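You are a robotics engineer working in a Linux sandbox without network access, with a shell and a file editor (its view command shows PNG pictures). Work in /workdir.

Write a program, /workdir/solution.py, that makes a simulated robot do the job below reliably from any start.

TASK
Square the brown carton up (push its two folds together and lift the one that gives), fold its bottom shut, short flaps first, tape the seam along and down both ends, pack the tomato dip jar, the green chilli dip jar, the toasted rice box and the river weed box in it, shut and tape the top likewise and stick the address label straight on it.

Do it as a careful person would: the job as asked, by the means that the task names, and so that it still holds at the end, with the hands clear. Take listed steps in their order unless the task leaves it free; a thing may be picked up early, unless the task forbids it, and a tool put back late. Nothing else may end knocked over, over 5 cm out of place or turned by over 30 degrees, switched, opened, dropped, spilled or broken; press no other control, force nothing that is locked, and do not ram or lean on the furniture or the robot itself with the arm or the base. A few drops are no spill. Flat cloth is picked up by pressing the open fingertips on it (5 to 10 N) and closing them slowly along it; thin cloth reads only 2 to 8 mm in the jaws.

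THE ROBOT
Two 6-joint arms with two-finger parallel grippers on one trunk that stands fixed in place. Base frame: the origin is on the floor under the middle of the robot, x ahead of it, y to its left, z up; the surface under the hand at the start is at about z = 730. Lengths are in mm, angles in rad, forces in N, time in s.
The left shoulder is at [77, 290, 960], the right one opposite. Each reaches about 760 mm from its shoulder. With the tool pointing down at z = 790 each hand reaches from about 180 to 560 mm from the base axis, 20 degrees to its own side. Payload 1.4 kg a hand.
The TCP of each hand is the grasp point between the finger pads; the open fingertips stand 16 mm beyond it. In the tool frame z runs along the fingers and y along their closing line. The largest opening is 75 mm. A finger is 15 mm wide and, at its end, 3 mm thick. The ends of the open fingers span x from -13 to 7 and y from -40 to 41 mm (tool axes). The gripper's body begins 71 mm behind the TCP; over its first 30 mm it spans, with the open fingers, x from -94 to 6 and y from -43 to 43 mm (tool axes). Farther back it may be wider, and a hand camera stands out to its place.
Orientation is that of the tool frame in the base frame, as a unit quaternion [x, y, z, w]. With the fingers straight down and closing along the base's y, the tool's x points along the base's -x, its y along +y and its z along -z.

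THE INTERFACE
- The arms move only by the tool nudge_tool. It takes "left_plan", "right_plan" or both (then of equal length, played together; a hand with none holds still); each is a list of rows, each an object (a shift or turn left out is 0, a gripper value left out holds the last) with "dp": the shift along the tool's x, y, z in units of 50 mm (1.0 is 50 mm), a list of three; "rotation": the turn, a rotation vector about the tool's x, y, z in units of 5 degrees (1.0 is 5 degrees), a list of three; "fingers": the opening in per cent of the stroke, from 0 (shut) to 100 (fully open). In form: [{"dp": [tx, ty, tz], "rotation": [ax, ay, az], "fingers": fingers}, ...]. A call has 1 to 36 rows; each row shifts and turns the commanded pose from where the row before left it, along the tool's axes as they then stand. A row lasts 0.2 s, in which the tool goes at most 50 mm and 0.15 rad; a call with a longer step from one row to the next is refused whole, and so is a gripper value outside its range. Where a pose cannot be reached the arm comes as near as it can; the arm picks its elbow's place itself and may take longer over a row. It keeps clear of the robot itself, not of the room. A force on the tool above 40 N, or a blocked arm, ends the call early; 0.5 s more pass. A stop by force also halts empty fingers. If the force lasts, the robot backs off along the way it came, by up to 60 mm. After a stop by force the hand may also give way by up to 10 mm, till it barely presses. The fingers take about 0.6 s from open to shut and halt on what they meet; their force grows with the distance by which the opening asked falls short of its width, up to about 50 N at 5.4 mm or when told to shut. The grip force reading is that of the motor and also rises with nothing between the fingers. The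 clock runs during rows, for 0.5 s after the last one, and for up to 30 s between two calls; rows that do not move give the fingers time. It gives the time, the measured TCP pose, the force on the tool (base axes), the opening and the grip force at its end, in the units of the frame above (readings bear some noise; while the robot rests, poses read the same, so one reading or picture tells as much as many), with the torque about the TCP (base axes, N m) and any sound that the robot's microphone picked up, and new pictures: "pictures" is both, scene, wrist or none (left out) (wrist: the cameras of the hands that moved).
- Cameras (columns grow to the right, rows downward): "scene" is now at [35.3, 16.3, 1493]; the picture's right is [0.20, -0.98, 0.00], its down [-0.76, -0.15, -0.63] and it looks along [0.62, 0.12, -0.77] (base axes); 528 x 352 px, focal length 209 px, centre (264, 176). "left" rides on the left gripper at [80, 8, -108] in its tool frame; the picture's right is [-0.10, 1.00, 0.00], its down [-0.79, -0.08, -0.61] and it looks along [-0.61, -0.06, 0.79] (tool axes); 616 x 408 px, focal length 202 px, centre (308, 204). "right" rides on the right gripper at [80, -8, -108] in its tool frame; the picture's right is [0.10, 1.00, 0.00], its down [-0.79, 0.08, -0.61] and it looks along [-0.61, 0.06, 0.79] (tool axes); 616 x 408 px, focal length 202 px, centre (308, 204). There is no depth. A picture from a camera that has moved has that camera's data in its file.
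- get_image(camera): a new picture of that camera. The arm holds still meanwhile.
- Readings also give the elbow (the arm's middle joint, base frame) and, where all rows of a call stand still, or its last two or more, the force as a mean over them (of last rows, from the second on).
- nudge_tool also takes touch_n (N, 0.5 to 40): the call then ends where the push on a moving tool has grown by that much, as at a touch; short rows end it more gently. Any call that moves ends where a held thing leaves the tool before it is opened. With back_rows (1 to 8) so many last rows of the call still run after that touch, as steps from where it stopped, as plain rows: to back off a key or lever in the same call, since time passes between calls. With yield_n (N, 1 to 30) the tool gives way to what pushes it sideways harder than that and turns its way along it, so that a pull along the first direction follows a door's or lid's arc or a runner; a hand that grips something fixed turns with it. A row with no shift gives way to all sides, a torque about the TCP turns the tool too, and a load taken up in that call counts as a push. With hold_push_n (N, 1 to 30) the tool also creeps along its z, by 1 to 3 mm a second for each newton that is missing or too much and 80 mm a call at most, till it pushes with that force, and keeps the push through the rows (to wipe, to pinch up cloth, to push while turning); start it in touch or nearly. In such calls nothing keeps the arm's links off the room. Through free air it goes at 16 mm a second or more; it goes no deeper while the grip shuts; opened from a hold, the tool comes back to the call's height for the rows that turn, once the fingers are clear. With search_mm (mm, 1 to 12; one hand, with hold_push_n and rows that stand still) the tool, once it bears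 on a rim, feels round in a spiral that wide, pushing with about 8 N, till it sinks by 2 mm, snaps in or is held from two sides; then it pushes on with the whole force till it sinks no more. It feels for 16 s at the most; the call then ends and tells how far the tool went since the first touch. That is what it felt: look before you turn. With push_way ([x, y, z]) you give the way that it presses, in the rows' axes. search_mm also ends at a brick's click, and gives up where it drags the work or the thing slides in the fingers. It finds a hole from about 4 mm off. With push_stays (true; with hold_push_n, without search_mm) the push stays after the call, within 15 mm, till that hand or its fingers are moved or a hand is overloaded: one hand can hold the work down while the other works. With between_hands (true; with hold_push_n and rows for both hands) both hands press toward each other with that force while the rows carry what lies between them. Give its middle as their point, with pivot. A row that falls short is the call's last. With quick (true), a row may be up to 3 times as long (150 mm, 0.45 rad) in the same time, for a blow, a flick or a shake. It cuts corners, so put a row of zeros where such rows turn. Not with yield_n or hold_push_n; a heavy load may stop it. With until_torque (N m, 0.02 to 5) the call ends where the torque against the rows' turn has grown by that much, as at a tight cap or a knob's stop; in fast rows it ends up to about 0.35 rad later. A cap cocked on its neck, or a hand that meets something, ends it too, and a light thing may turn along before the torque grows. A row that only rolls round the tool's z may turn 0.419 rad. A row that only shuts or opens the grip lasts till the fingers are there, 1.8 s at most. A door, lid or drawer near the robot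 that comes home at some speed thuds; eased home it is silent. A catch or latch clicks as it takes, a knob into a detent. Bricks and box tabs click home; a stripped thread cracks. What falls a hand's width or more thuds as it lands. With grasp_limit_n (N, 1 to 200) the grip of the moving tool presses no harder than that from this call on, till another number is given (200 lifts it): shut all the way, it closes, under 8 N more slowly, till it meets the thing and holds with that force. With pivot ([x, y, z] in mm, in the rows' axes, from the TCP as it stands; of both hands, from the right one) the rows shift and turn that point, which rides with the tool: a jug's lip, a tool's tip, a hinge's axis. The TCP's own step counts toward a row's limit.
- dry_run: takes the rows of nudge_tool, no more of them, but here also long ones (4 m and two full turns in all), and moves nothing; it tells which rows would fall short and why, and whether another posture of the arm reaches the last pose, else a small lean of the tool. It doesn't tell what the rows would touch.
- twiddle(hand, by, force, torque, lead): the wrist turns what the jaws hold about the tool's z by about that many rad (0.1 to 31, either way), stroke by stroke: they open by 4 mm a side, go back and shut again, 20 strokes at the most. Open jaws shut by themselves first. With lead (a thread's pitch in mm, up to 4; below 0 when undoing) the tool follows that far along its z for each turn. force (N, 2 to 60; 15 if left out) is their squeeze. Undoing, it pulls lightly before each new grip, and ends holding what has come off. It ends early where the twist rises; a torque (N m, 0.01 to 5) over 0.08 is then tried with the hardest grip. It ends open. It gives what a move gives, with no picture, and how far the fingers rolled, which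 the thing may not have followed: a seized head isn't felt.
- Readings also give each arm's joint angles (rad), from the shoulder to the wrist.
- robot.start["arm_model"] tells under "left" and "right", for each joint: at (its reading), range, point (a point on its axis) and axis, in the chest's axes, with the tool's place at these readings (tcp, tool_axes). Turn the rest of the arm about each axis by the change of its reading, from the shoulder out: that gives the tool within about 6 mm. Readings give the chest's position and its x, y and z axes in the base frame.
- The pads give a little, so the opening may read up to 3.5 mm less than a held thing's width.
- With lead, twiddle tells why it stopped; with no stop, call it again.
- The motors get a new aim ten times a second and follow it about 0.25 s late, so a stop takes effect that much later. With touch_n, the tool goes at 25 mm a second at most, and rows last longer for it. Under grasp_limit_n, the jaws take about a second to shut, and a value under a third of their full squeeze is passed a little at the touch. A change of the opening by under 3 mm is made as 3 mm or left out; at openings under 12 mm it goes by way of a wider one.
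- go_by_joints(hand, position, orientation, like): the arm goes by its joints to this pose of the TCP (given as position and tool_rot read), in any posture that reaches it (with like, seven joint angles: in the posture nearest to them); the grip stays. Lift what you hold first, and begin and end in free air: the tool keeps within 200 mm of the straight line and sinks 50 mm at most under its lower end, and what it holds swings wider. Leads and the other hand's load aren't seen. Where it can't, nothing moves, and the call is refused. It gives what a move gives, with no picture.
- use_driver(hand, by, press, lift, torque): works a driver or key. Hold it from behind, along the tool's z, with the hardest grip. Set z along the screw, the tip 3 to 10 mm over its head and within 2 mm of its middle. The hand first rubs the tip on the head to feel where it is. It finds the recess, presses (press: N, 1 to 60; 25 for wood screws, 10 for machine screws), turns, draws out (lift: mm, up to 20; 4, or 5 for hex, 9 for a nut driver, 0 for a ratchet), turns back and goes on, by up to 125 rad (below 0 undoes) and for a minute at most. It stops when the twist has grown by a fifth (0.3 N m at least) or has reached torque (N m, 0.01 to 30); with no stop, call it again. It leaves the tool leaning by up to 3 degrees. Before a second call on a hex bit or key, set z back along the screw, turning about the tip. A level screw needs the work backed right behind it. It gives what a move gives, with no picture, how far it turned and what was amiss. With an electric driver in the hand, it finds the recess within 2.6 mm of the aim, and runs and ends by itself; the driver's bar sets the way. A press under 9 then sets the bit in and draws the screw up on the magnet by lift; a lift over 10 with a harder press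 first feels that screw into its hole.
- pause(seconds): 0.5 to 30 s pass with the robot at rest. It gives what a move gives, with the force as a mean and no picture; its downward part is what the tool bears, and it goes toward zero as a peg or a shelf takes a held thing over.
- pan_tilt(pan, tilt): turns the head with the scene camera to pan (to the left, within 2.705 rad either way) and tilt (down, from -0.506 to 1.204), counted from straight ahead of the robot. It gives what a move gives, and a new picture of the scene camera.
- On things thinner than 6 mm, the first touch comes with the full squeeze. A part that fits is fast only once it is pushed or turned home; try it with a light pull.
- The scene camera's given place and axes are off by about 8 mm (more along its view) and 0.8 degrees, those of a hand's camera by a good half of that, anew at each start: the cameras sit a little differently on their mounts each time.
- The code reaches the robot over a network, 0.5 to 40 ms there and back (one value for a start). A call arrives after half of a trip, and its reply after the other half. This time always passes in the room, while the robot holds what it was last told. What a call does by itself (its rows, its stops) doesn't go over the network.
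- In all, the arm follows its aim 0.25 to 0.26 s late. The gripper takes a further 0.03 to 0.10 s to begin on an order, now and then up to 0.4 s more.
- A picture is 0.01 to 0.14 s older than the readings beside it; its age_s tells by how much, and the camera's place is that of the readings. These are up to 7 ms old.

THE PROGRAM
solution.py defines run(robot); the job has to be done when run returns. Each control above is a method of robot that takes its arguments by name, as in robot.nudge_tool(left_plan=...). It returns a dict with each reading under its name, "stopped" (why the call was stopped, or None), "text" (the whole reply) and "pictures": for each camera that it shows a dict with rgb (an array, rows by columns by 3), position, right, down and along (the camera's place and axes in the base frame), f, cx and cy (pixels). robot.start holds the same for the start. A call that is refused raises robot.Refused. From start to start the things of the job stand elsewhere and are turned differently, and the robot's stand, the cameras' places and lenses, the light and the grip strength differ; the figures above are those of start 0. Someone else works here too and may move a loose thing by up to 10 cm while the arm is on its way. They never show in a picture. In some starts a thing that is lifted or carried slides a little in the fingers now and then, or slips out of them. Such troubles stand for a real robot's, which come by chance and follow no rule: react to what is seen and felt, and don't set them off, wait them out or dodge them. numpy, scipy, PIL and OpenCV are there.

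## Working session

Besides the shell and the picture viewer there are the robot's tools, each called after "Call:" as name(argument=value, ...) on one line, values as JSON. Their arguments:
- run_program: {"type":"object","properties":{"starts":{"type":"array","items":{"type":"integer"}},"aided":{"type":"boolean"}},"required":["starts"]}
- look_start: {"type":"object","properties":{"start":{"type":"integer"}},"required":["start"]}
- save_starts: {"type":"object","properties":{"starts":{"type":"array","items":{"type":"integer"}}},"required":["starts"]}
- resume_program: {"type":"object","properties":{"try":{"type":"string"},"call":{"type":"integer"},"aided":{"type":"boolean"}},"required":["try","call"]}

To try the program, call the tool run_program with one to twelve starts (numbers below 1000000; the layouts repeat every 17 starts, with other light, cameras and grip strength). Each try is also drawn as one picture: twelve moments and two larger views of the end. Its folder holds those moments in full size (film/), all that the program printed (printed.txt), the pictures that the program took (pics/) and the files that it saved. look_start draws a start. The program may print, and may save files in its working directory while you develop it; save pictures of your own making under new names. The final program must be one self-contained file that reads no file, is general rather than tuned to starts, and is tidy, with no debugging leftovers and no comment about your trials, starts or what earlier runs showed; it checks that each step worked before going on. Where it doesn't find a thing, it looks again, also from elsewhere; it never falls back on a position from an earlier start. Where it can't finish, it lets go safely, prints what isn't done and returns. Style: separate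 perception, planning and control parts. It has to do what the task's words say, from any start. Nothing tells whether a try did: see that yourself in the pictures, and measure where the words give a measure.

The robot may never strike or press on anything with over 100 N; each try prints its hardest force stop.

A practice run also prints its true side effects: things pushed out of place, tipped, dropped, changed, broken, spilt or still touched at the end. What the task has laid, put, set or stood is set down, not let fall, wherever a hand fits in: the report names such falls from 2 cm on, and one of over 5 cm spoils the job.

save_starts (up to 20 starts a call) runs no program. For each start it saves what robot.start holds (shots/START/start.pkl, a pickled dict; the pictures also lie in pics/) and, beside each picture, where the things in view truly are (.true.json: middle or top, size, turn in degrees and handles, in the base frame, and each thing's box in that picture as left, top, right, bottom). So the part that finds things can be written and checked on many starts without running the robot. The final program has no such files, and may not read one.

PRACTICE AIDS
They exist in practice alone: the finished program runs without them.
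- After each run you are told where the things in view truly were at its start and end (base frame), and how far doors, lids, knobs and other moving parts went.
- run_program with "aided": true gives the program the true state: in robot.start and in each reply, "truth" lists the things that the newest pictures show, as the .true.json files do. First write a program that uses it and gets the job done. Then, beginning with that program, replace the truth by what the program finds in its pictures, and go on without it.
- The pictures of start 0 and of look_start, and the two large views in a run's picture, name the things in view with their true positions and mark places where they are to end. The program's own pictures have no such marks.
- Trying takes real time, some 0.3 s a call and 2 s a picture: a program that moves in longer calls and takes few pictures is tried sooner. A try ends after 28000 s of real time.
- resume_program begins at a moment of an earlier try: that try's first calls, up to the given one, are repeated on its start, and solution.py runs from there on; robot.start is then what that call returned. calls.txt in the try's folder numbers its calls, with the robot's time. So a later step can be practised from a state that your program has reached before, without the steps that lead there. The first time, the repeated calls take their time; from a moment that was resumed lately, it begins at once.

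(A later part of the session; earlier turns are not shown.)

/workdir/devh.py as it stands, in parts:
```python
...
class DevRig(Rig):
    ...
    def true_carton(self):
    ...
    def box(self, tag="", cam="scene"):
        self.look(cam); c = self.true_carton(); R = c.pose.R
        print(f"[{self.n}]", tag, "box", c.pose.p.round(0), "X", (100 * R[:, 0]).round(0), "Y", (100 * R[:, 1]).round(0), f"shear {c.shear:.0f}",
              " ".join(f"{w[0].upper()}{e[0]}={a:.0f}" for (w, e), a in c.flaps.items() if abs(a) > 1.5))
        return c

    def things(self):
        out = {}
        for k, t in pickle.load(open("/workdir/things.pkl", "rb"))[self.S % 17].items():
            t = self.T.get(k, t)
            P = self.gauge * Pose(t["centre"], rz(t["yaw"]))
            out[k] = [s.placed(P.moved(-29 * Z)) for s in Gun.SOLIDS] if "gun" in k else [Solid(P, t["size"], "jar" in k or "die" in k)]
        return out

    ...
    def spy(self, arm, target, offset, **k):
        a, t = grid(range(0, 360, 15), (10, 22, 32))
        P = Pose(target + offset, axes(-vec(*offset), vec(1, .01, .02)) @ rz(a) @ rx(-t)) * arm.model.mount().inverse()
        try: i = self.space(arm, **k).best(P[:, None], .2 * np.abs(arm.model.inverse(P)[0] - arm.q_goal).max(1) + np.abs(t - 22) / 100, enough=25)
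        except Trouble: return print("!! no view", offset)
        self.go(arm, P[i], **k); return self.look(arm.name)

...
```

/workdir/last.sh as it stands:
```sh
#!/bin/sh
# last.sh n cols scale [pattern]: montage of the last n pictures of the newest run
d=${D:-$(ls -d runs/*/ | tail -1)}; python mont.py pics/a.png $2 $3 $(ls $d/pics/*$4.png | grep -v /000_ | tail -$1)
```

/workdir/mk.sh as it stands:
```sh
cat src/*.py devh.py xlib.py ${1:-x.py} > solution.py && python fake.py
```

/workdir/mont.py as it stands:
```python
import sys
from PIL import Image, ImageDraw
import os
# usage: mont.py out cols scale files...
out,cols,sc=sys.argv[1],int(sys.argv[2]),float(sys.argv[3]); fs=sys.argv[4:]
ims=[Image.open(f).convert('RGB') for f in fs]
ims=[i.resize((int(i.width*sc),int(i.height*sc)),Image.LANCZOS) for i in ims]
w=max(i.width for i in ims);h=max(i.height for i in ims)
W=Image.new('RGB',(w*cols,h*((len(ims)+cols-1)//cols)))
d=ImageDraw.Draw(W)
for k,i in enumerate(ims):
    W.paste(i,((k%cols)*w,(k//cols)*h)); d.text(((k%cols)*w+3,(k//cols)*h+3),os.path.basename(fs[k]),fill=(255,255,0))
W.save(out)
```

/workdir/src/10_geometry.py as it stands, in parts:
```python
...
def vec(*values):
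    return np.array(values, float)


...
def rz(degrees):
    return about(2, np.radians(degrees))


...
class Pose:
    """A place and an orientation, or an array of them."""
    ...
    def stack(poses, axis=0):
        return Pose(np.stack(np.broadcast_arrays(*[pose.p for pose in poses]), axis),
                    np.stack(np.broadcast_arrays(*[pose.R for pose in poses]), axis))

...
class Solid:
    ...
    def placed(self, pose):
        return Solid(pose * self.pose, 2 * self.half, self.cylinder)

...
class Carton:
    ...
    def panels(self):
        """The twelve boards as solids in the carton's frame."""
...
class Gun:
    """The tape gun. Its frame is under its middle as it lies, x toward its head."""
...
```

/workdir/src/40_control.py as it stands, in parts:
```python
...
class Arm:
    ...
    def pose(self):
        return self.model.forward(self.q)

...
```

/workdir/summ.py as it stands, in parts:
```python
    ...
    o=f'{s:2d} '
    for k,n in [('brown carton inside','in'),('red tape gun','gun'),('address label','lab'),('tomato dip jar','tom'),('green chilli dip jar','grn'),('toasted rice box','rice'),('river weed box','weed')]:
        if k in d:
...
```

```bash
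cd /workdir && cat xlib.py x.py fake.py lib.py
```

```text
def plan_pinch(b,c,path,axis,lead,at=vec(0,0,0)):
    """axis: carton axis from left hand to right hand"""
    L,R=b.left,b.right; out={}
    half=abs(axis@Carton.HALF)
    F=axes(axis,Y)   # z along pinch axis
    for arm,sg in ((L,1),(R,-1)):
        n=sg*axis    # pushing direction
        if arm is lead:
            a,s=grid(range(-45,46,5),range(0,360,10))
            Rr=axes(n,Y)@rz(s)@ry(a); tip=np.stack([np.where(a>0,-13,7)*(a!=0),0*a,0*a+16],-1)
            G=tip_pose(at-n*half,Rr,tip); P=[p*G for p in path]; op=66; cost=np.abs(a)/300
        else:
            a,s,r=grid((35,50,65),range(-60,61,20),range(0,360,20))
            Rr=axes(path[0].R@n,Z)@rz(s)@ry(-a)@rz(r)
            nl=np.swapaxes(Rr,1,2)@(path[0].R@n); tip=np.stack([np.where(nl[:,0]>0,7,-13),np.sign(nl[:,1])*3,0*a+16],-1)
            P=[tip_pose(p(at-n*half),rz(heading(p.R@n)-heading(path[0].R@n))@Rr,tip) for p in path]; op=0; cost=a/300+np.abs(s)/400
        m=np.full(len(a),1.)
        for i,(p,Pi) in enumerate(zip(path,P)):
            k=np.nonzero(m>0)[0]
            sp=b.space(arm,op,other=False); sp.near=c.copy(p).solids()
            row=[Pi[k]]+([Pi[k].moved(-30*p.R@n)] if i in (0,len(path)-1) else [])+([P[i-1][k]] if i else [])
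            m[k]=np.minimum(m[k],sp.rate(Pose.stack(row[:2] if i in (0,len(path)-1) else row[:1],1),enough=12))
        i=int(np.argmax(m-cost)); print(arm.name,'a',a[i],'s',s[i],'merit',round(m[i],2))
        out[arm]=([Pi[i] for Pi in P],tip[i],op,n)
    return out

def pinch(b,c,path,axis,lead,at=vec(0,0,0),F=6,peek=()):
    L,R=b.left,b.right
    plan=plan_pinch(b,c,path,axis,lead,at)
    def step(i,gap,f,w=0):
        return {a.name:Go(P[i].moved(-gap*path[i].R@n),push=f*path[i].R@n+w*Z,at=tip) for a,(P,tip,op,n) in plan.items()}
    for a,(P,tip,op,n) in plan.items(): b.go(a,P[0].moved(-30*path[0].R@n),op,carton=c)
    b.move(**step(0,10,0)); b.settle(L,R); b.state('near')
    b.move(**step(0,0,0),speed=40); b.move(**step(0,0,F),speed=50); b.state('pinch'); b.box()
    for i in range(1,len(path)):
        b.move(**step(i,0,F,.6*(i<len(path)-1)),speed=90,spin=.5)
        if i in peek: b.state(); b.box(i); print('      want',path[i].p.round(0),(100*path[i].R[:,1]).round(0))
    b.move(**step(-1,0,0),speed=50); b.move(**step(-1,30,0),speed=60); b.box('free')

def shift_by_flap(b,c,goal,end,walls=('front','back','left','right')):
    best=(-9,)
    for arm in (b.left,b.right):
        for wall in walls:
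            if abs(c.flaps[wall,end])>15: continue
            u,a,f=grid((-30,0,30),range(-60,61,15),(0,180))
            G=c.flap(wall,end)*Pose(np.stack([u,50+0*u,0*u],-1),rz(a)@axes(-Y,X)@rz(f))
            P=c.pose*G
            m=b.space(arm,40,carton=c,other=False).rate(Pose.stack([P.backed(55),P],1),enough=8)
            m=np.minimum(m,b.space(arm,40,other=False).rate(Pose.stack([c.pose.towards(goal,t)*G for t in (0,.5,1)]+[(goal*G).backed(55)],1)))
            s=m-np.abs(u)/300-np.abs(a)/500; i=int(np.argmax(s))
            if s[i]>best[0]: best=(s[i],arm,wall,G[i],u[i],a[i])
    s,arm,wall,G,u,a=best; print(arm.name,wall,u,a,round(s,2)); h=arm.name; P=c.pose*G
    b.go(arm,P.backed(55),40,carton=c); b.settle(arm); b.move(**{h:P},speed=80); b.grip(arm,0)
    b.move(**{h:[c.pose.towards(goal,t).moved(25*Z)*G for t in (0,.33,.66,1)]+[(goal*G).moved(3*Z)]},speed=100); b.settle(arm,within=3,tries=1)
    b.grip(arm,40); b.move(**{h:(goal*G).backed(65)},speed=90)



def hold_flap(b,c,arm,wall,end,towards,turn=0):
    u,a,f,bend=grid((40,60,75),range(-90,91,10),(0,180),(-10,0,8))
    bend=bend+c.flaps[wall,end]*(c.flaps[wall,end]>15); F=c.flap(wall,end); u=u*np.sign((c.pose.R@F.R[:,0])@towards)
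    g=Pose(np.stack([u,55+0*u,0*u],-1),rz(a)@axes(-Y,X)@rz(f)); P=c.pose*c.flap(wall,end,bend)*g
    m=b.space(arm,40,carton=c).rate(Pose.stack([P.backed(55),P],1),enough=6,supple=.15)
    if turn:
        c2=c.copy(); c2.flaps.update({(w,end):90 for w in('left','right')}); c2.flaps[wall,end]=turn
        Q=c.pose*c2.flap(wall,end)*g
        m=np.minimum(m,b.space(arm,20,carton=c2,touch=True,other=False,free_balls=FINGER_BALLS).rate(Pose.stack([P,c.pose*c2.flap(wall,end,turn/2)*g,Q,Q.backed(50)],1)[:,2:],enough=4,supple=.15))
    i=int(np.argmax(m+np.abs(u)/300-np.abs(a)/900-np.abs(bend-c.flaps[wall,end])/40-.3*P.R[:,:,2]@towards)); print('hold',u[i],a[i],f[i],bend[i],round(m[i],2)); P=P[i]
    b.go(arm,P.backed(55),40,carton=c); b.settle(arm); b.move(**{arm.name:P},speed=80); b.grip(arm,0); print('   width',arm.width)
    c.flaps[wall,end]=bend[i]
    return g[i]

def flap_torque(wall,a):
    return (1.4 if wall in('front','back') else 1)*(0.08+0.55*np.radians(a-.6*max(0,a-10)))

_z=np.arange(16,-40,-2.)
FINGER=np.array([(x,y,z) for z in _z for x in (6.5,np.interp(-z,(-16,0,20,35,45),(-13,-22,-42,-62,-94))) for y in np.array((1,-1))*np.interp(-z,(-16,20,55),(3,10,25))])
TIP=vec(-3,0,16)
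def touching(F,Rm,u,rho):
    """tool poses whose shut fingers just touch the outer face of flap frame F; also the push per unit of normal force"""
    Rl=F.R.T@Rm; P=(FINGER-TIP)@np.swapaxes(Rl,-1,-2)
    def depth(rho): return np.where(P[...,1]+rho<=75,P[...,2],-99).max(-1)
    slope=np.clip((depth(rho-6)-depth(rho+2))/8,0,1.5)
    tip=F(np.stack(np.broadcast_arrays(u,rho,-1.75-depth(rho)),-1))
    return tip_pose(tip,Rm,TIP),(F.R[:,2]-slope[...,None]*F.R[:,1])

def pushed_to(c,wall,end,pose):
    P=(c.pose*c.flap(wall,end,0)).local(pose(FINGER)); rho=np.hypot(P[:,1],P[:,2])
    a=np.degrees(np.arctan2(P[:,2],P[:,1])+1.75/rho)
    return a[rho<=max(75,rho.min()+1)].max(),rho.min()

def plan_push(b,c,arm,wall,end,target,along,other=True):
    az=heading(c.pose.p-arm.model.chain.base)
    p,s,r=grid(range(-10,61,10),range(-60,61,10),range(-120,121,15))
    Rm=down(az,p)@rx(s)@rz(r)
    u=along*np.sign(c.flap(wall,end).R[:,0]@(X if wall in('front','back') else Z))
    def at(c,a,k,off=0):
        F=c.pose*c.flap(wall,end,a)
        P,n=touching(F,Rm[k],u,np.interp(a,(0,60),(52,61))); return P.moved(-off*F.R[:,2]),n
    slope=lambda a:np.sqrt(np.maximum(norm(at(c,a,slice(None))[1])**2-1,0))
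    edge=slope(70)+slope(target); m=np.where((edge<.3)&(slope(0)<1.45),1.,-1)
    for a,off in ((0,15),(45,0),(90,0),(target,0)):
        k=np.nonzero(m>0)[0]; c2=c.copy(); c2.flaps[wall,end]=a
        sp=b.space(arm,0,other=other,free_balls=FINGER_BALLS-8); P=c2.panels(); sp.near=[P.pop((wall,end)).placed(c.pose)]
        sp.solids+=[s_.placed(c.pose) for kk,s_ in P.items() if not(kk[1]==end and c.flaps[kk]>75 )]
        m[k]=np.minimum(m[k],sp.rate(at(c,a,k,off)[0][:,None],enough=12,supple=.2))
    cost=.5*(1+Rm[:,2,2])+.2*np.abs(slope(0)-.6)+edge
    i=int(np.argmax(np.where(m>0,m-cost-np.abs(r)/900,-9))); print(arm.name,wall,'p s r',p[i],s[i],r[i],'m',round(m[i],2),'d',Rm[i,:,2]*100,'x',Rm[i,:,0]*100,'slope',slope(0)[i].round(2))
    return lambda c,a,off=0: at(c,a,i,off)

def crease(b,c,arm,wall,end,target,holder,along=0,pin=6,log=True):
    at=plan_push(b,c,arm,wall,end,target,along); h=arm.name
    a=c.flaps[wall,end]
    b.go(arm,at(c,a,18)[0],0,carton=c); b.settle(arm)
    b.move(**{h:at(c,a)[0],holder.name:Go(push=-pin*Z)},speed=60)
    held=holder.pose.p; extra=0; c0=c.pose; c=c.copy()
    for i in range(22):
        goal=min(a+16,target+4); P,n=at(c,goal)
        f=np.clip(flap_torque(wall,goal)/.065+extra,0,17)*n
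        b.move(**{h:Go(P,push=f,at=TIP),holder.name:Go(push=-f*(1,1,0)-pin*Z,at=vec(0,0,0))},speed=70)
        c.pose=c0.moved((holder.pose.p-held)*(1,1,0))
        a,rho=pushed_to(c,wall,end,arm.pose)
        way=unit(n); k=1/(way@np.linalg.solve(arm.model.stiffness(arm.q,TIP),way))
        extra+=.6*k*np.radians(goal-a)*60
        if log: print(f'[{b.n}] goal {goal:.0f} at {a:.0f} rho {rho:.0f} f {norm(f):.1f} k {k:.2f} shift',c.pose.p-c0.p,'lag',arm.lag,'F',arm.force.round(0))
        if log and i%4==3: b.box()
        if a>target-3: break
    return c,at,a

def relax(b,c,arm,at,a,back,holder=None):
    w={arm.name:[Go(at(c,a)[0],push=0*Z)]+[at(c,t)[0] for t in np.linspace(a,back,4)[1:]]+[at(c,back)[0].moved(25*Z)]}
    if holder: w[holder.name]=Go(push=0*Z)
    b.move(**w,speed=70)

def turn_flap(b,c,arm,wall,end,g,angles):
    b.move(**{arm.name:[Go(c.pose*c.flap(wall,end,t)*g,push=-3*Z,at=vec(0,0,0)) for t in angles]},speed=60,spin=.5)

def let_go(b,c,arm,wall,end,g,angles):
    P=[c.pose*c.flap(wall,end,t)*g for t in angles]
    b.move(**{arm.name:[Go(p,push=0*Z) for p in P]},speed=60,spin=.5); b.grip(arm,30); b.move(**{arm.name:P[-1].backed(55)},speed=80)

def plan_shut(b,c,end,x,arm):
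    up=Carton.ENDS[end]*c.pose.R[:,1]; right=c.pose.R[:,0]*np.sign(c.pose.R[:,0]@-Y)
    lean,tip,f=grid(range(30,66,5),(0,),(1,-1))
    Rm=axes(-up*cos(lean)[:,None]+right*sin(lean)[:,None],f[:,None]*right)
    def at(a,k):
        corner=np.stack([np.where(f[k]>0,-13,7),0*f[k],16+0*f[k]],-1)
        return tip_pose(c.pose.p+right*x+up*(48+3.5+64*cos(a)),Rm[k],corner),corner
    k=np.arange(len(f)); sp=b.space(arm,60,other=False); c2=c.copy(); c2.flaps.update({(w,end):90 for w in Carton.HINGE}); sp.near=c2.solids()
    m=sp.rate(Pose.stack([at(a,k)[0] for a in (0,45,90)],1)); print('shut',np.c_[lean,f,m*100].astype(int).tolist())
    i=int(np.argmax(m-np.abs(lean-45)/100))
    return lambda a:at(a,i)

def gun_at(S,u,h,tilt):
    """S: seam frame (origin top middle, x = way of taping, z up). roller centre at (u,0,h); tilt of the handle toward +x"""
    R=ry(tilt)@np.array([[0,-1,0],[0,0,1],[-1,0,0.]])
    return S*Pose(np.stack(np.broadcast_arrays(u,0.,h),-1)-apply(R,Gun.ROLLER),R)

def standing(x,y,hd,end):
    """carton pose standing with the given end up on the open flaps"""
    up=Carton.ENDS[end]
    return Pose((x,y,TABLE+123.5),rz(hd)@np.array([[1,0,0],[0,0,-up],[0,up,0.]]))

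def gun_pose(b):
    t=b.T['red tape gun']; return b.gauge*Pose(t['centre']-29*Z,rz(t['yaw']))

def take_gun(b,G,g,c):
    R=b.right; P=G*g
    b.go(R,P.backed(70),55,carton=c); b.settle(R); b.move(right=P.backed(15),speed=80); b.settle(R,tries=1); b.move(right=P,speed=50); b.grip(R,0); b.state('gun',arms=[R])
    g=G.inverse()*R.pose; R.load=(Gun.WEIGHT,g.inverse()(Gun.BALANCE))
    return g

def lay_gun(b,G,g):
    R=b.right
    b.move(right=(G*g).moved(12*Z),speed=80); b.settle(R,tries=2); b.move(right=G*g,speed=40); R.load=(0.,np.zeros(3)); R.trim=R.trim*0
    b.move(right=G*g,speed=40); b.state('laid',arms=[R]); b.grip(R,55); b.move(right=(G*g).backed(75))

def shut_both(b,c,end,x=-55):
    L=b.left; at=plan_shut(b,c,end,x,L)
    b.go(L,at(20)[0],75,carton=c); b.settle(L)
    P0,t=at(90); top=P0(t)[2]; op=75; L.push=0*Z
    for i in range(22):
        h=L.pose(t)[2]-top
        op=min(op,np.interp(h,(4,14,24,32,38),(24,32,46,60,75)))
        goal=max(h-14,-6)
        b.move(left=Go(P0.moved(goal*Z),op,L.push,t),speed=70)
        lag=L.goal(t)-L.pose(t); push=L.push+.9*L.model.stiffness(L.q,t)@lag; L.push=push*min(1,28/norm(push))
        if h<3: break
    b.state(f'shut {L.push}',arms=[L])

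def seam(c,end):
    up=Carton.ENDS[end]*c.pose.R[:,1]; way=c.pose.R[:,0]*np.sign(c.pose.R[:,0]@Y)
    return Pose(c.pose.p+49.75*up,axes(up,way))

def gun_balls(g):
    return np.vstack([s.placed(g.inverse()).balls(24) for s in Gun.SOLIDS])

def tape_truth(b):
    for k,t in b.seen.items():
        if 'tape' in k: print('    ',k,{a:v for a,v in t.items() if a not in('name','box','size','handles','foot_top_z')})


def roll(b,S,g,path,tag='',speed=45):
    """path rows: u,h,tilt,normal angle (0 = +x, 90 = down, 180 = -x),force"""
    R=b.right; at=g.inverse()(Gun.ROLLER); drag=b.mem.get('drag',0.); way=[]
    for u,h,t,a,f in path:
        n=S.R@vec(cos(a),0,-sin(a)); d=S.R@vec(sin(a),0,cos(a))
        way.append(Go(gun_at(S,u,h,t)*g,push=f*n+drag*d,at=at))
    b.move(right=way,speed=speed,spin=.4,soft=True)
    lag=R.goal(at)-R.pose(at); b.mem['drag']=np.clip(drag+.6*(d@R.model.stiffness(R.q,at)@d)*(lag@d),0,4)
    G=(S.inverse()*R.pose*g.inverse()).R
    print(f'[{b.n}]',tag,(u,h,t),'roller',S.local(R.pose(at)),f'tilt {np.degrees(np.arctan2(-G[0,0],-G[2,0])):.0f} yaw {heading(G[:,2])-90:.0f} roll {np.degrees(G[2,2]):.0f}',f'drag {b.mem["drag"]:.1f}')

def plan_press(b,c,S,g,gun_poses):
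    L,R=b.left,b.right
    u,v,p,s,r=grid((-20,15,50),(-55,-30,0),(30,40,50,60),range(-60,61,15),range(-120,121,20))
    at=S(np.stack([u,v,0*u],-1)); Rm=down(heading(at-L.model.chain.base),p)@rx(s)@rz(r)
    low=np.argmin((Rm@FINGER[:4].T)[:,2],-1); tip=FINGER[low]; P=tip_pose(at,Rm,tip)
    balls=[body_balls(R.model,b.ik(R,G*g),22,gun_balls(g)) for G in gun_poses]
    sp=b.space(L,0,carton=c,touch=True,skip=('gun',),free_balls=14); sp.other=(np.vstack([x[0] for x in balls]),np.concatenate([x[1] for x in balls]))
    m=sp.rate(Pose.stack([P,P.moved(30*Z)],1),enough=15)
    cost=np.abs(v)/200+.6*(1+Rm[:,2,2]); i=int(np.argmax(np.where(m>0,m-cost,-9))); print('press',u[i],v[i],p[i],s[i],r[i],m[i].round(2),(m>0).sum(),Rm[i][:,2]*100)
    return P[i],tip[i]
RESUME=('056_start5',387)
def main(b):
    L,R=b.left,b.right
    c=b.box(); g=b.mem['g']; S=seam(c,'bottom').moved(-1.5*Z)
    b.go(R,gun_at(S,-280,60,-10)*g,carton=c,skip=('gun',))
    t=vec(7,0,16)
    def at(yaw,d=vec(0,0,0)): return tip_pose(S.p+d,down(-48+yaw,42),t)
    b.go(L,at(0,25*Z),75,carton=c,skip=('gun',)); b.settle(L); b.move(left=at(0),speed=40); b.bear(L,-8*Z,t); b.state('press',arms=[L]); b.box()
    for d in (15,30,45):
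        b.move(left=at(0,vec(-.3,.95,0)*d),speed=40); print('   F',L.model.stiffness(L.q,t)@(L.goal(t)-L.pose(t)),'tip',L.pose(t)-S.p)
    b.box(); d=vec(-.3,.95,0)*45
    for yaw in (15,30,-10,-40):
        b.move(left=at(yaw,d),speed=40); print('   yaw',heading(L.pose.R[:,1])-90+48); c=b.box(); print('      carton',heading(c.pose.R[:,0]))
    b.bear(L,0*Z); b.move(left=L.goal.moved(40*Z))
"""kinematic stand-in: catches errors and unreachable poses before a real run"""
import pickle,os,numpy as np,sys,io,contextlib
os.makedirs('/tmp/fk',exist_ok=True); os.chdir('/tmp/fk')
g={}; exec(compile(open('/workdir/solution.py').read(),'solution.py','exec'),g)
Pose,Rot=g['Pose'],g['Rotation']
S=int(sys.argv[1]) if len(sys.argv)>1 else g['START']; g['START']=S
class F:
    class Refused(Exception): pass
    def __init__(s):
        s.start=pickle.load(open(f'/workdir/shots/{S%17}/start.pkl','rb')); s.r=dict(s.start,stopped=None,text='',truth=None)
        s.A={h:g['Arm'](h,s.start) for h in('left','right')}; s.t=0
        if g['RESUME']:
            old=pickle.load(open(f"/workdir/runs/{g['RESUME'][0]}/snaps.pkl",'rb')); n=g['RESUME'][1] or max(k for k in old if k!='start'); st=g['unplain'](old[n])
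            for h,a in s.A.items(): a.command,a.q_command,a.width=st[h]['command'],st[h]['q_command'],st['read'+h]['width']
            s.r['truth']=min(pickle.load(open(f"/workdir/runs/{g['RESUME'][0]}/views.pkl",'rb')),key=lambda v:abs(v['n']-n-.4)+1000*(v['name']!='scene'))['truth']
        s.start=dict(s.rep(),arm_model=s.start['arm_model'])
    def rep(s):
        r=dict(s.r)
        for h,a in s.A.items():
            P=a.model.chain.forward(a.q_command); r[h+'_position']=P.p; r[h+'_tool_rot']=Rot.from_matrix(P.R).as_quat(); r[h+'_joint angles']=np.insert(a.q_command,2,0); r[h+'_grip_width']=a.width
        return r
    def nudge_tool(s,**k):
        for h,a in s.A.items():
            for row in k.get(h+'_plan',[]):
                a.command=a.command*Pose(np.array(row['dp'])*50,g['exp_rot'](np.radians(np.array(row['rotation'])*5))); a.q_command=a.model.chain.inverse(a.command)[0]
                if 'fingers' in row: a.width=row['fingers']*.75
        return s.rep()
    def go_by_joints(s,hand,position,orientation,like):
        a=s.A[hand]; a.command=Pose(position,Rot.from_quat(orientation).as_matrix()); a.q_command=a.model.chain.inverse(a.command)[0]; return s.rep()
    def __getattr__(s,n): return lambda **k: s.rep()
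o=io.StringIO()
with contextlib.redirect_stdout(o): g['run'](F())
t=o.getvalue()
if len(sys.argv)>2: print(t)
print(t[t.index('Traceback'):] if 'Traceback' in t else 'ok', *[l for l in t.split('\n') if '!!' in l or l.startswith('calls')],sep='\n')
import glob,pickle,sys,time
exec(''.join(open(f).read() for f in sorted(glob.glob('/workdir/src/*.py')))+open('/workdir/devh.py').read())
def arms(s=5,cal=True):
    st=pickle.load(open(f'/workdir/shots/{s}/start.pkl','rb')); A={h:Arm(h,st) for h in ('left','right')}
    if cal:
        c=pickle.load(open(f'/workdir/calib{s}.pkl','rb'))
        for h in A: A[h].model.calibration=c[h]
    return A['left'],A['right']
def views(run):
    out=[]
    for d in pickle.load(open(f'/workdir/runs/{run}/views.pkl','rb')):
        v=object.__new__(View); vars(v).update(unplain(d)); v.cache={}; out.append(v)
    return out
def reach(a,P):
    q,m=a.model.inverse(P,vec(heading(P.p-a.model.chain.points[0])/57.3,.8,1.2,.6,1.57,0))
    return q,m,np.minimum(q-a.model.chain.low,a.model.chain.high-q).min()
def rect(v,F,xr,yr,z=0,sc=3,g=20):
    """picture of view v on plane z of frame F; x right, y up"""
    xs=np.arange(xr[0],xr[1],1/sc); ys=np.arange(yr[1],yr[0],-1/sc)
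    P=np.stack([*np.meshgrid(xs,ys),np.full((len(ys),len(xs)),z)],-1)
    uv=(v.project(F(P))[0]-.5).astype(np.float32)
    im=cv2.remap(np.ascontiguousarray(v.rgb[...,::-1]),uv[...,0],uv[...,1],cv2.INTER_CUBIC)
    if not g: return im
    ov=im.copy()
    for x in range(int(np.ceil(xr[0]/g))*g,int(xr[1]),g):
        u=int((x-xr[0])*sc); cv2.line(ov,(u,0),(u,im.shape[0]),(0,255,255),1); cv2.putText(im,str(x),(u+1,10),0,.35,(255,0,0))
    for y in range(int(np.ceil(yr[0]/g))*g,int(yr[1]),g):
        u=int((yr[1]-y)*sc); cv2.line(ov,(0,u),(im.shape[1],u),(0,255,255),1); cv2.putText(im,str(y),(0,u-1),0,.35,(255,0,0))
    return cv2.addWeighted(ov,.25,im,.75,0)
```

View /workdir/start0/pics/000_scene.png

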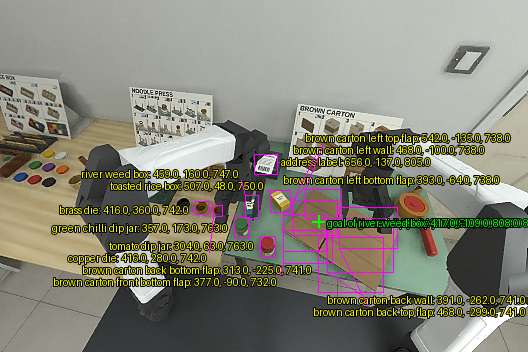

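```bash
cd /workdir && cat > maps.py <<'E'
from lib import *
import json
T=pickle.load(open('things.pkl','rb'))
print(list(T[5].keys())); print(T[5]['address label'])
W,H=330,300
def px(p): return np.stack([(520-p[...,1])*.27,(1080-p[...,0])*.27],-1).astype(np.int32)
ims=[]
for s in range(17):
    im=np.full((H,W,3),255,np.uint8)
    for g in range(200,1000,200): cv2.line(im,tuple(px(vec(g,520)).tolist()),tuple(px(vec(g,-700)).tolist()),(225,225,225))
    for g in range(-600,500,200): cv2.line(im,tuple(px(vec(0,g)).tolist()),tuple(px(vec(1080,g)).tolist()),(225,225,225) if g else (170,170,170))
    for k,t in T[s].items():
        P=Pose(t['centre'],rz(t['yaw'])); h=vec(*t['size'])/2
        col=(0,0,255) if 'tomato' in k else (0,160,0) if 'chilli' in k else (0,190,220) if 'rice' in k else (160,160,0) if 'weed' in k else (120,120,120)
        if 'gun' in k:
            for so in Gun.SOLIDS[:3]:
                so=so.placed(P); cv2.polylines(im,[px(so.pose(vec((1,1,0),(1,-1,0),(-1,-1,0),(-1,1,0))*so.half))],True,(0,0,200))
        else: cv2.polylines(im,[px(P(vec((1,1,0),(1,-1,0),(-1,-1,0),(-1,1,0))*h))],True,col,2)
    tr={t['name']:t for t in (lambda j: j if isinstance(j,list) else j['things'])(json.load(open(f'shots/{s}/pics/000_scene.true.json')))}
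    b=object.__new__(DevRig); b.seen=b.T=tr; b.gauge=Pose(); c=b.true_carton()
    for k,so in c.panels().items():
        if k[0] in('left','back'):
            so=so.placed(c.pose); cv2.polylines(im,[px(so.pose(vec((1,1,0),(1,-1,0),(-1,-1,0),(-1,1,0))*so.half))],True,(30,90,160) if k[1]!='bottom' else (200,0,200))
    for y in(300,-300): cv2.circle(im,tuple(px(vec(60,y)).tolist()),5,(0,0,0),-1)
    cv2.putText(im,str(s),(5,20),0,.7,(0,0,0),2); cv2.rectangle(im,(0,0),(W-1,H-1),(0,0,0)); ims.append(im[40:])
ims.append(ims[0]*0)
cv2.imwrite('pics/a.png',np.vstack([np.hstack(ims[i:i+6]) for i in range(0,18,6)]))
E
python maps.py
```

```text
['tomato dip jar', 'green chilli dip jar', 'toasted rice box', 'river weed box', 'address label', 'black die', 'brass die', 'red tape gun', 'copper die', 'wing nut', 'noodle press base', 'label feeder', 'carton leaflet', 'hand wheel']
{'name': 'address label', 'centre': [736.0, 132.0, 805.0], 'size': [76.0, 114.0, 0.0], 'yaw': -97.0, 'tilt': 0, 'foot_top_z': [804.0, 806.0]}Traceback (most recent call last):
  File "/workdir/maps.py", line 13, in <module>
    P=Pose(t['centre'],rz(t['yaw'])); h=vec(*t['size'])/2
                                             ~^^^^^^^^
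KeyError: 'size'
```

View /workdir/pics/a.png

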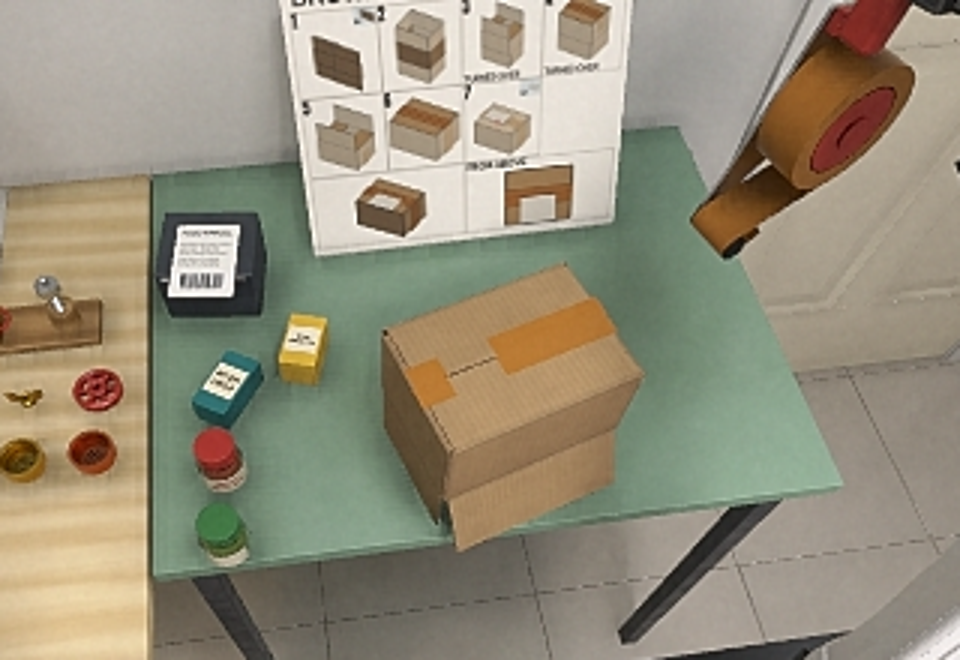

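```bash
cd /workdir && sed -i "s/h=vec(\*t\['size'\])\/2/h=vec(*t.get('size',(20,20,20)))\/2/" maps.py && python maps.py && python -c "
import pickle
T=pickle.load(open('things.pkl','rb'))
for k in ('label feeder','carton leaflet','red tape gun'): print(T[5][k])
for s in range(17): print(s,[ (T[s][k]['centre'],T[s][k]['yaw']) for k in ('address label','label feeder') if k in T[s]])"
```

```text
['tomato dip jar', 'green chilli dip jar', 'toasted rice box', 'river weed box', 'address label', 'black die', 'brass die', 'red tape gun', 'copper die', 'wing nut', 'noodle press base', 'label feeder', 'carton leaflet', 'hand wheel']
{'name': 'address label', 'centre': [736.0, 132.0, 805.0], 'size': [76.0, 114.0, 0.0], 'yaw': -97.0, 'tilt': 0, 'foot_top_z': [804.0, 806.0]}
{'name': 'label feeder', 'centre': [761.0, 128.0, 767.0], 'size': [120.0, 118.0, 75.0], 'yaw': -97.0, 'tilt': 0, 'foot_top_z': [730.0, 805.0]}
{'name': 'carton leaflet', 'centre': [897.0, -211.0, 863.0], 'size': [420.0, 193.0, 265.0], 'yaw': -89.0, 'tilt': 0, 'foot_top_z': [730.0, 995.0]}
{'centre': [566, -437, 759], 'yaw': -1}
0 [([656.0, 137.0, 805.0], -94.0)]
1 [([646.0, 74.0, 805.0], -97.0)]
2 [([672.0, -19.0, 805.0], -135.0)]
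3 [([617.0, 96.0, 805.0], -82.0), ([642.0, 100.0, 767.0], -82.0)]
4 [([690.0, 48.0, 805.0], -82.0)]
5 [([736.0, 132.0, 805.0], -97.0), ([761.0, 128.0, 767.0], -97.0)]
6 [([710.0, 74.0, 805.0], -90.0)]
7 [([644.0, 84.0, 805.0], -97.0)]
8 [([695.0, 117.0, 805.0], -74.0)]
9 [([660.0, 124.0, 805.0], -90.0)]
10 [([589.0, 92.0, 805.0], -86.0)]
11 [([669.0, 131.0, 805.0], -85.0)]
12 [([687.0, 130.0, 805.0], -91.0)]
13 [([732.0, 130.0, 805.0], -88.0)]
14 [([660.0, 124.0, 805.0], -90.0)]
15 [([641.0, 170.0, 805.0], -91.0)]
16 [([611.0, 111.0, 805.0], -91.0)]
```

View /workdir/pics/a.png

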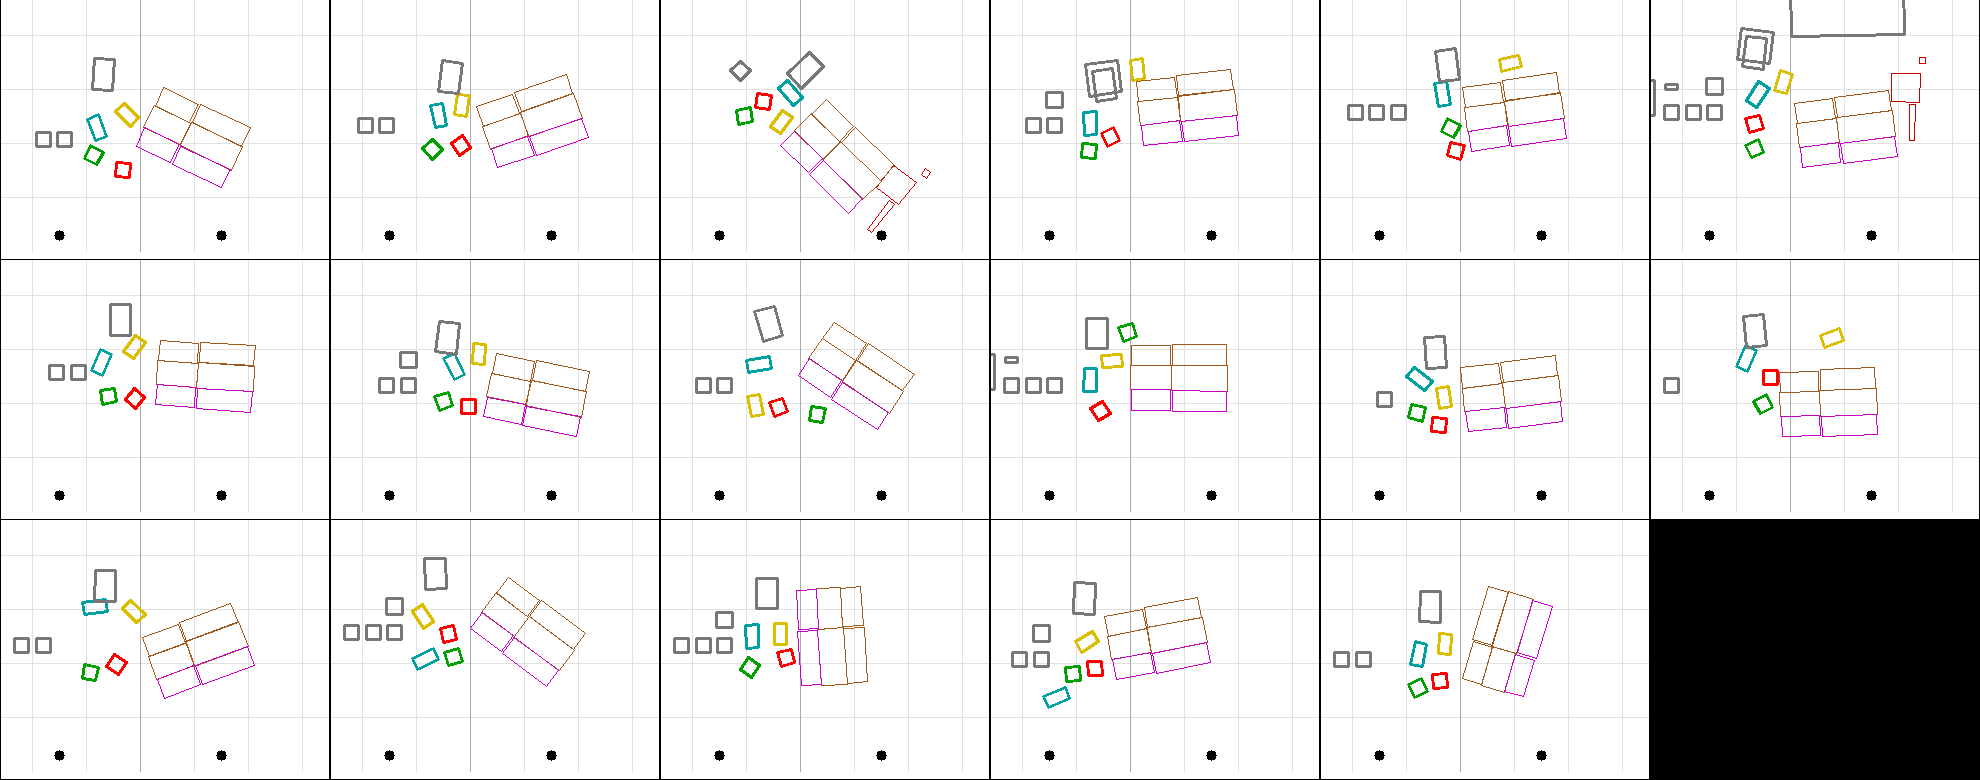

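```bash
cd /workdir && cat > x.py <<'E'
RESUME=('057_start5',416)
def main(b):
    L,R=b.left,b.right
    c=b.box(); t=b.T['address label']; P=b.gauge*Pose(t['centre'],rz(t['yaw']+90)); print(t, P.p)
    for off in ((-130,0,110),(-170,20,-10),(-110,110,25)):
        b.spy(L,P((-40,0,0)),off,carton=c,skip=('gun',)); print([v for k,v in b.seen.items() if 'label' in k])
    t=b.T['carton leaflet']; P=b.gauge(t['centre'])
    b.spy(L,P+vec(-30,0,-50),(-200,60,110),carton=c,skip=('gun',))
E
./mk.sh; grep -il goal start0/pics/*.json shots/5/pics/*.json; python -c "
import json;j=json.load(open('shots/5/pics/000_scene.true.json'));j=j if isinstance(j,list) else j['things'];print([t['name'] for t in j]);print([t for t in j if 'goal' in str(t)])"
```

```text
ok
!! no view (-200, 60, 110)
calls 424
['brown carton', 'tomato dip jar', 'brown carton inside', 'green chilli dip jar', 'toasted rice box', 'river weed box', 'address label', 'brown carton left bottom flap', 'brown carton front bottom flap', 'brown carton left wall', 'brown carton back bottom flap', 'black die', 'brass die', 'brown carton back wall', 'brown carton left top flap', 'brown carton front top flap']
[]
```

Call:
resume_program(try="057_start5", call=416, aided=true)

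```text
start 5: the program ran to its end; ended at 479 s after 8 calls; force stops 0; side effects: ct gun is still touched; picture: runs/058_start5/film.png
truly, at the start (base frame, mm): brown carton middle [442.0, -131.0, 732.0], turned -83.0 degrees; tomato dip jar middle [474.0, 133.0, 763.0], turned -75.0 degrees; brown carton inside top [400.0, -136.0, 808.0], turned -83.0 degrees; green chilli dip jar middle [381.0, 132.0, 763.0], turned -157.0 degrees; toasted rice box middle [627.0, 25.0, 750.0], turned 73.0 degrees; river weed box middle [582.0, 121.0, 747.0], turned -123.0 degrees; address label middle [736.0, 132.0, 805.0], turned -97.0 degrees; brown carton left bottom flap middle [356.0, -112.0, 738.0], turned to 0.0 degrees (shut 90.0, open 0.0); brown carton front bottom flap middle [356.0, -142.0, 732.0], turned to 0.0 degrees (shut 90.0, open 0.0); brown carton left wall middle [438.0, -101.0, 738.0], turned to 2.0 degrees (shut 90.0, open 0.0); brown carton back bottom flap middle [376.0, -291.0, 741.0], turned to 0.0 degrees (shut 90.0, open 0.0); black die middle [516.0, 440.0, 742.0], turned -90.0 degrees; brass die middle [516.0, 360.0, 742.0], turned -90.0 degrees; brown carton back wall middle [461.0, -280.0, 741.0], turned to 178.0 degrees (shut 90.0, open 0.0); brown carton left top flap middle [520.0, -91.0, 738.0], turned to 0.0 degrees (shut 90.0, open 0.0); brown carton front top flap middle [528.0, -120.0, 732.0], turned to 0.0 degrees (shut 90.0, open 0.0)
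truly, at the end (base frame, mm): brown carton middle [393.0, -167.0, 850.0], turned -75.0 degrees; tomato dip jar middle [474.0, 133.0, 763.0], turned -75.0 degrees; brown carton inside top [466.0, -147.0, 894.0], turned -75.0 degrees; green chilli dip jar middle [381.0, 132.0, 763.0], turned -157.0 degrees; toasted rice box middle [627.0, 25.0, 750.0], turned 73.0 degrees; river weed box middle [582.0, 121.0, 747.0], turned -123.0 degrees; address label middle [736.0, 132.0, 805.0], turned -97.0 degrees; red tape gun middle [595.0, -512.0, 1100.0], turned 93.0 degrees; label feeder middle [761.0, 128.0, 767.0], turned -97.0 degrees; press spindle middle [721.0, 320.0, 780.0], turned -90.0 degrees; copper die middle [516.0, 280.0, 742.0], turned -90.0 degrees; brown carton left wall middle [439.0, -45.0, 852.0], turned to 89.2 degrees (shut 90.0, open 0.0); parts block middle [721.0, 365.0, 750.0], turned -90.0 degrees; brown carton back wall middle [542.0, -128.0, 854.0], turned to 90.8 degrees (shut 90.0, open 0.0); brown carton left top flap middle [441.0, -44.0, 770.0], turned to -0.1 degrees (shut 90.0, open 0.0); brown carton back top flap middle [543.0, -128.0, 768.0], turned to 1.3 degrees (shut 90.0, open 0.0)
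truly, parts that move: brown carton left bottom flap turns from 90 (shut) to 0 (open) degrees: 0 at the start, 0 to 89.7 on the way, 89.7 at the end; brown carton front bottom flap turns from 90 (shut) to 0 (open) degrees: 0 at the start, 0 to 89.8 on the way, 89.7 at the end; brown carton left wall turns from 90 (shut) to 0 (open) degrees: 2 at the start, 2 to 89.2 on the way, 89.2 at the end; brown carton back bottom flap turns from 90 (shut) to 0 (open) degrees: 0 at the start, 0 to 89.7 on the way, 89.7 at the end; brown carton back wall turns from 90 (shut) to 0 (open) degrees: 178 at the start, 90.8 to 178 on the way, 90.8 at the end; brown carton left top flap turns from 90 (shut) to 0 (open) degrees: 0 at the start, -0.4 to 2.6 on the way, -0.1 at the end; brown carton front top flap turns from 90 (shut) to 0 (open) degrees: 0 at the start, -27 to 0 on the way, -27 at the end; brown carton back top flap turns from 90 (shut) to 0 (open) degrees: 0.7 at the start, -1.2 to 1.7 on the way, 1.3 at the end
[417]  box [ 462. -149.  852.] X [ 27. -96.  -0.] Y [   2.    1. -100.] shear 89 Fb=90 Ft=-27 Rb=90 Bb=90 Lb=90
{'name': 'address label', 'centre': [736.0, 132.0, 805.0], 'size': [76.0, 114.0, 0.0], 'yaw': -97.0, 'tilt': 0, 'foot_top_z': [804.0, 806.0]} [729.9 130.9 805. ]
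   anchor left 1.2
[{'name': 'address label', 'centre': [736.0, 132.0, 805.0], 'size': [76.0, 114.0, 0.0], 'yaw': -97.0, 'tilt': 0, 'foot_top_z': [804.0, 806.0]}, {'name': 'label feeder', 'centre': [761.0, 128.0, 767.0], 'size': [120.0, 118.0, 75.0], 'yaw': -97.0, 'tilt': 0, 'foot_top_z': [730.0, 805.0]}]
[{'name': 'address label', 'centre': [736.0, 132.0, 805.0], 'size': [76.0, 114.0, 0.0], 'yaw': -97.0, 'tilt': 0, 'foot_top_z': [804.0, 806.0]}, {'name': 'label feeder', 'centre': [761.0, 128.0, 767.0], 'size': [120.0, 118.0, 75.0], 'yaw': -97.0, 'tilt': 0, 'foot_top_z': [730.0, 805.0]}]
[{'name': 'address label', 'centre': [736.0, 132.0, 805.0], 'size': [76.0, 114.0, 0.0], 'yaw': -97.0, 'tilt': 0, 'foot_top_z': [804.0, 806.0]}, {'name': 'label feeder', 'centre': [761.0, 128.0, 767.0], 'size': [120.0, 118.0, 75.0], 'yaw': -97.0, 'tilt': 0, 'foot_top_z': [730.0, 805.0]}]
!! no view (-200, 60, 110)
calls 424
```

```bash
cd /workdir && ./last.sh 3 2 1.4 left
```

```text
(no output)
```

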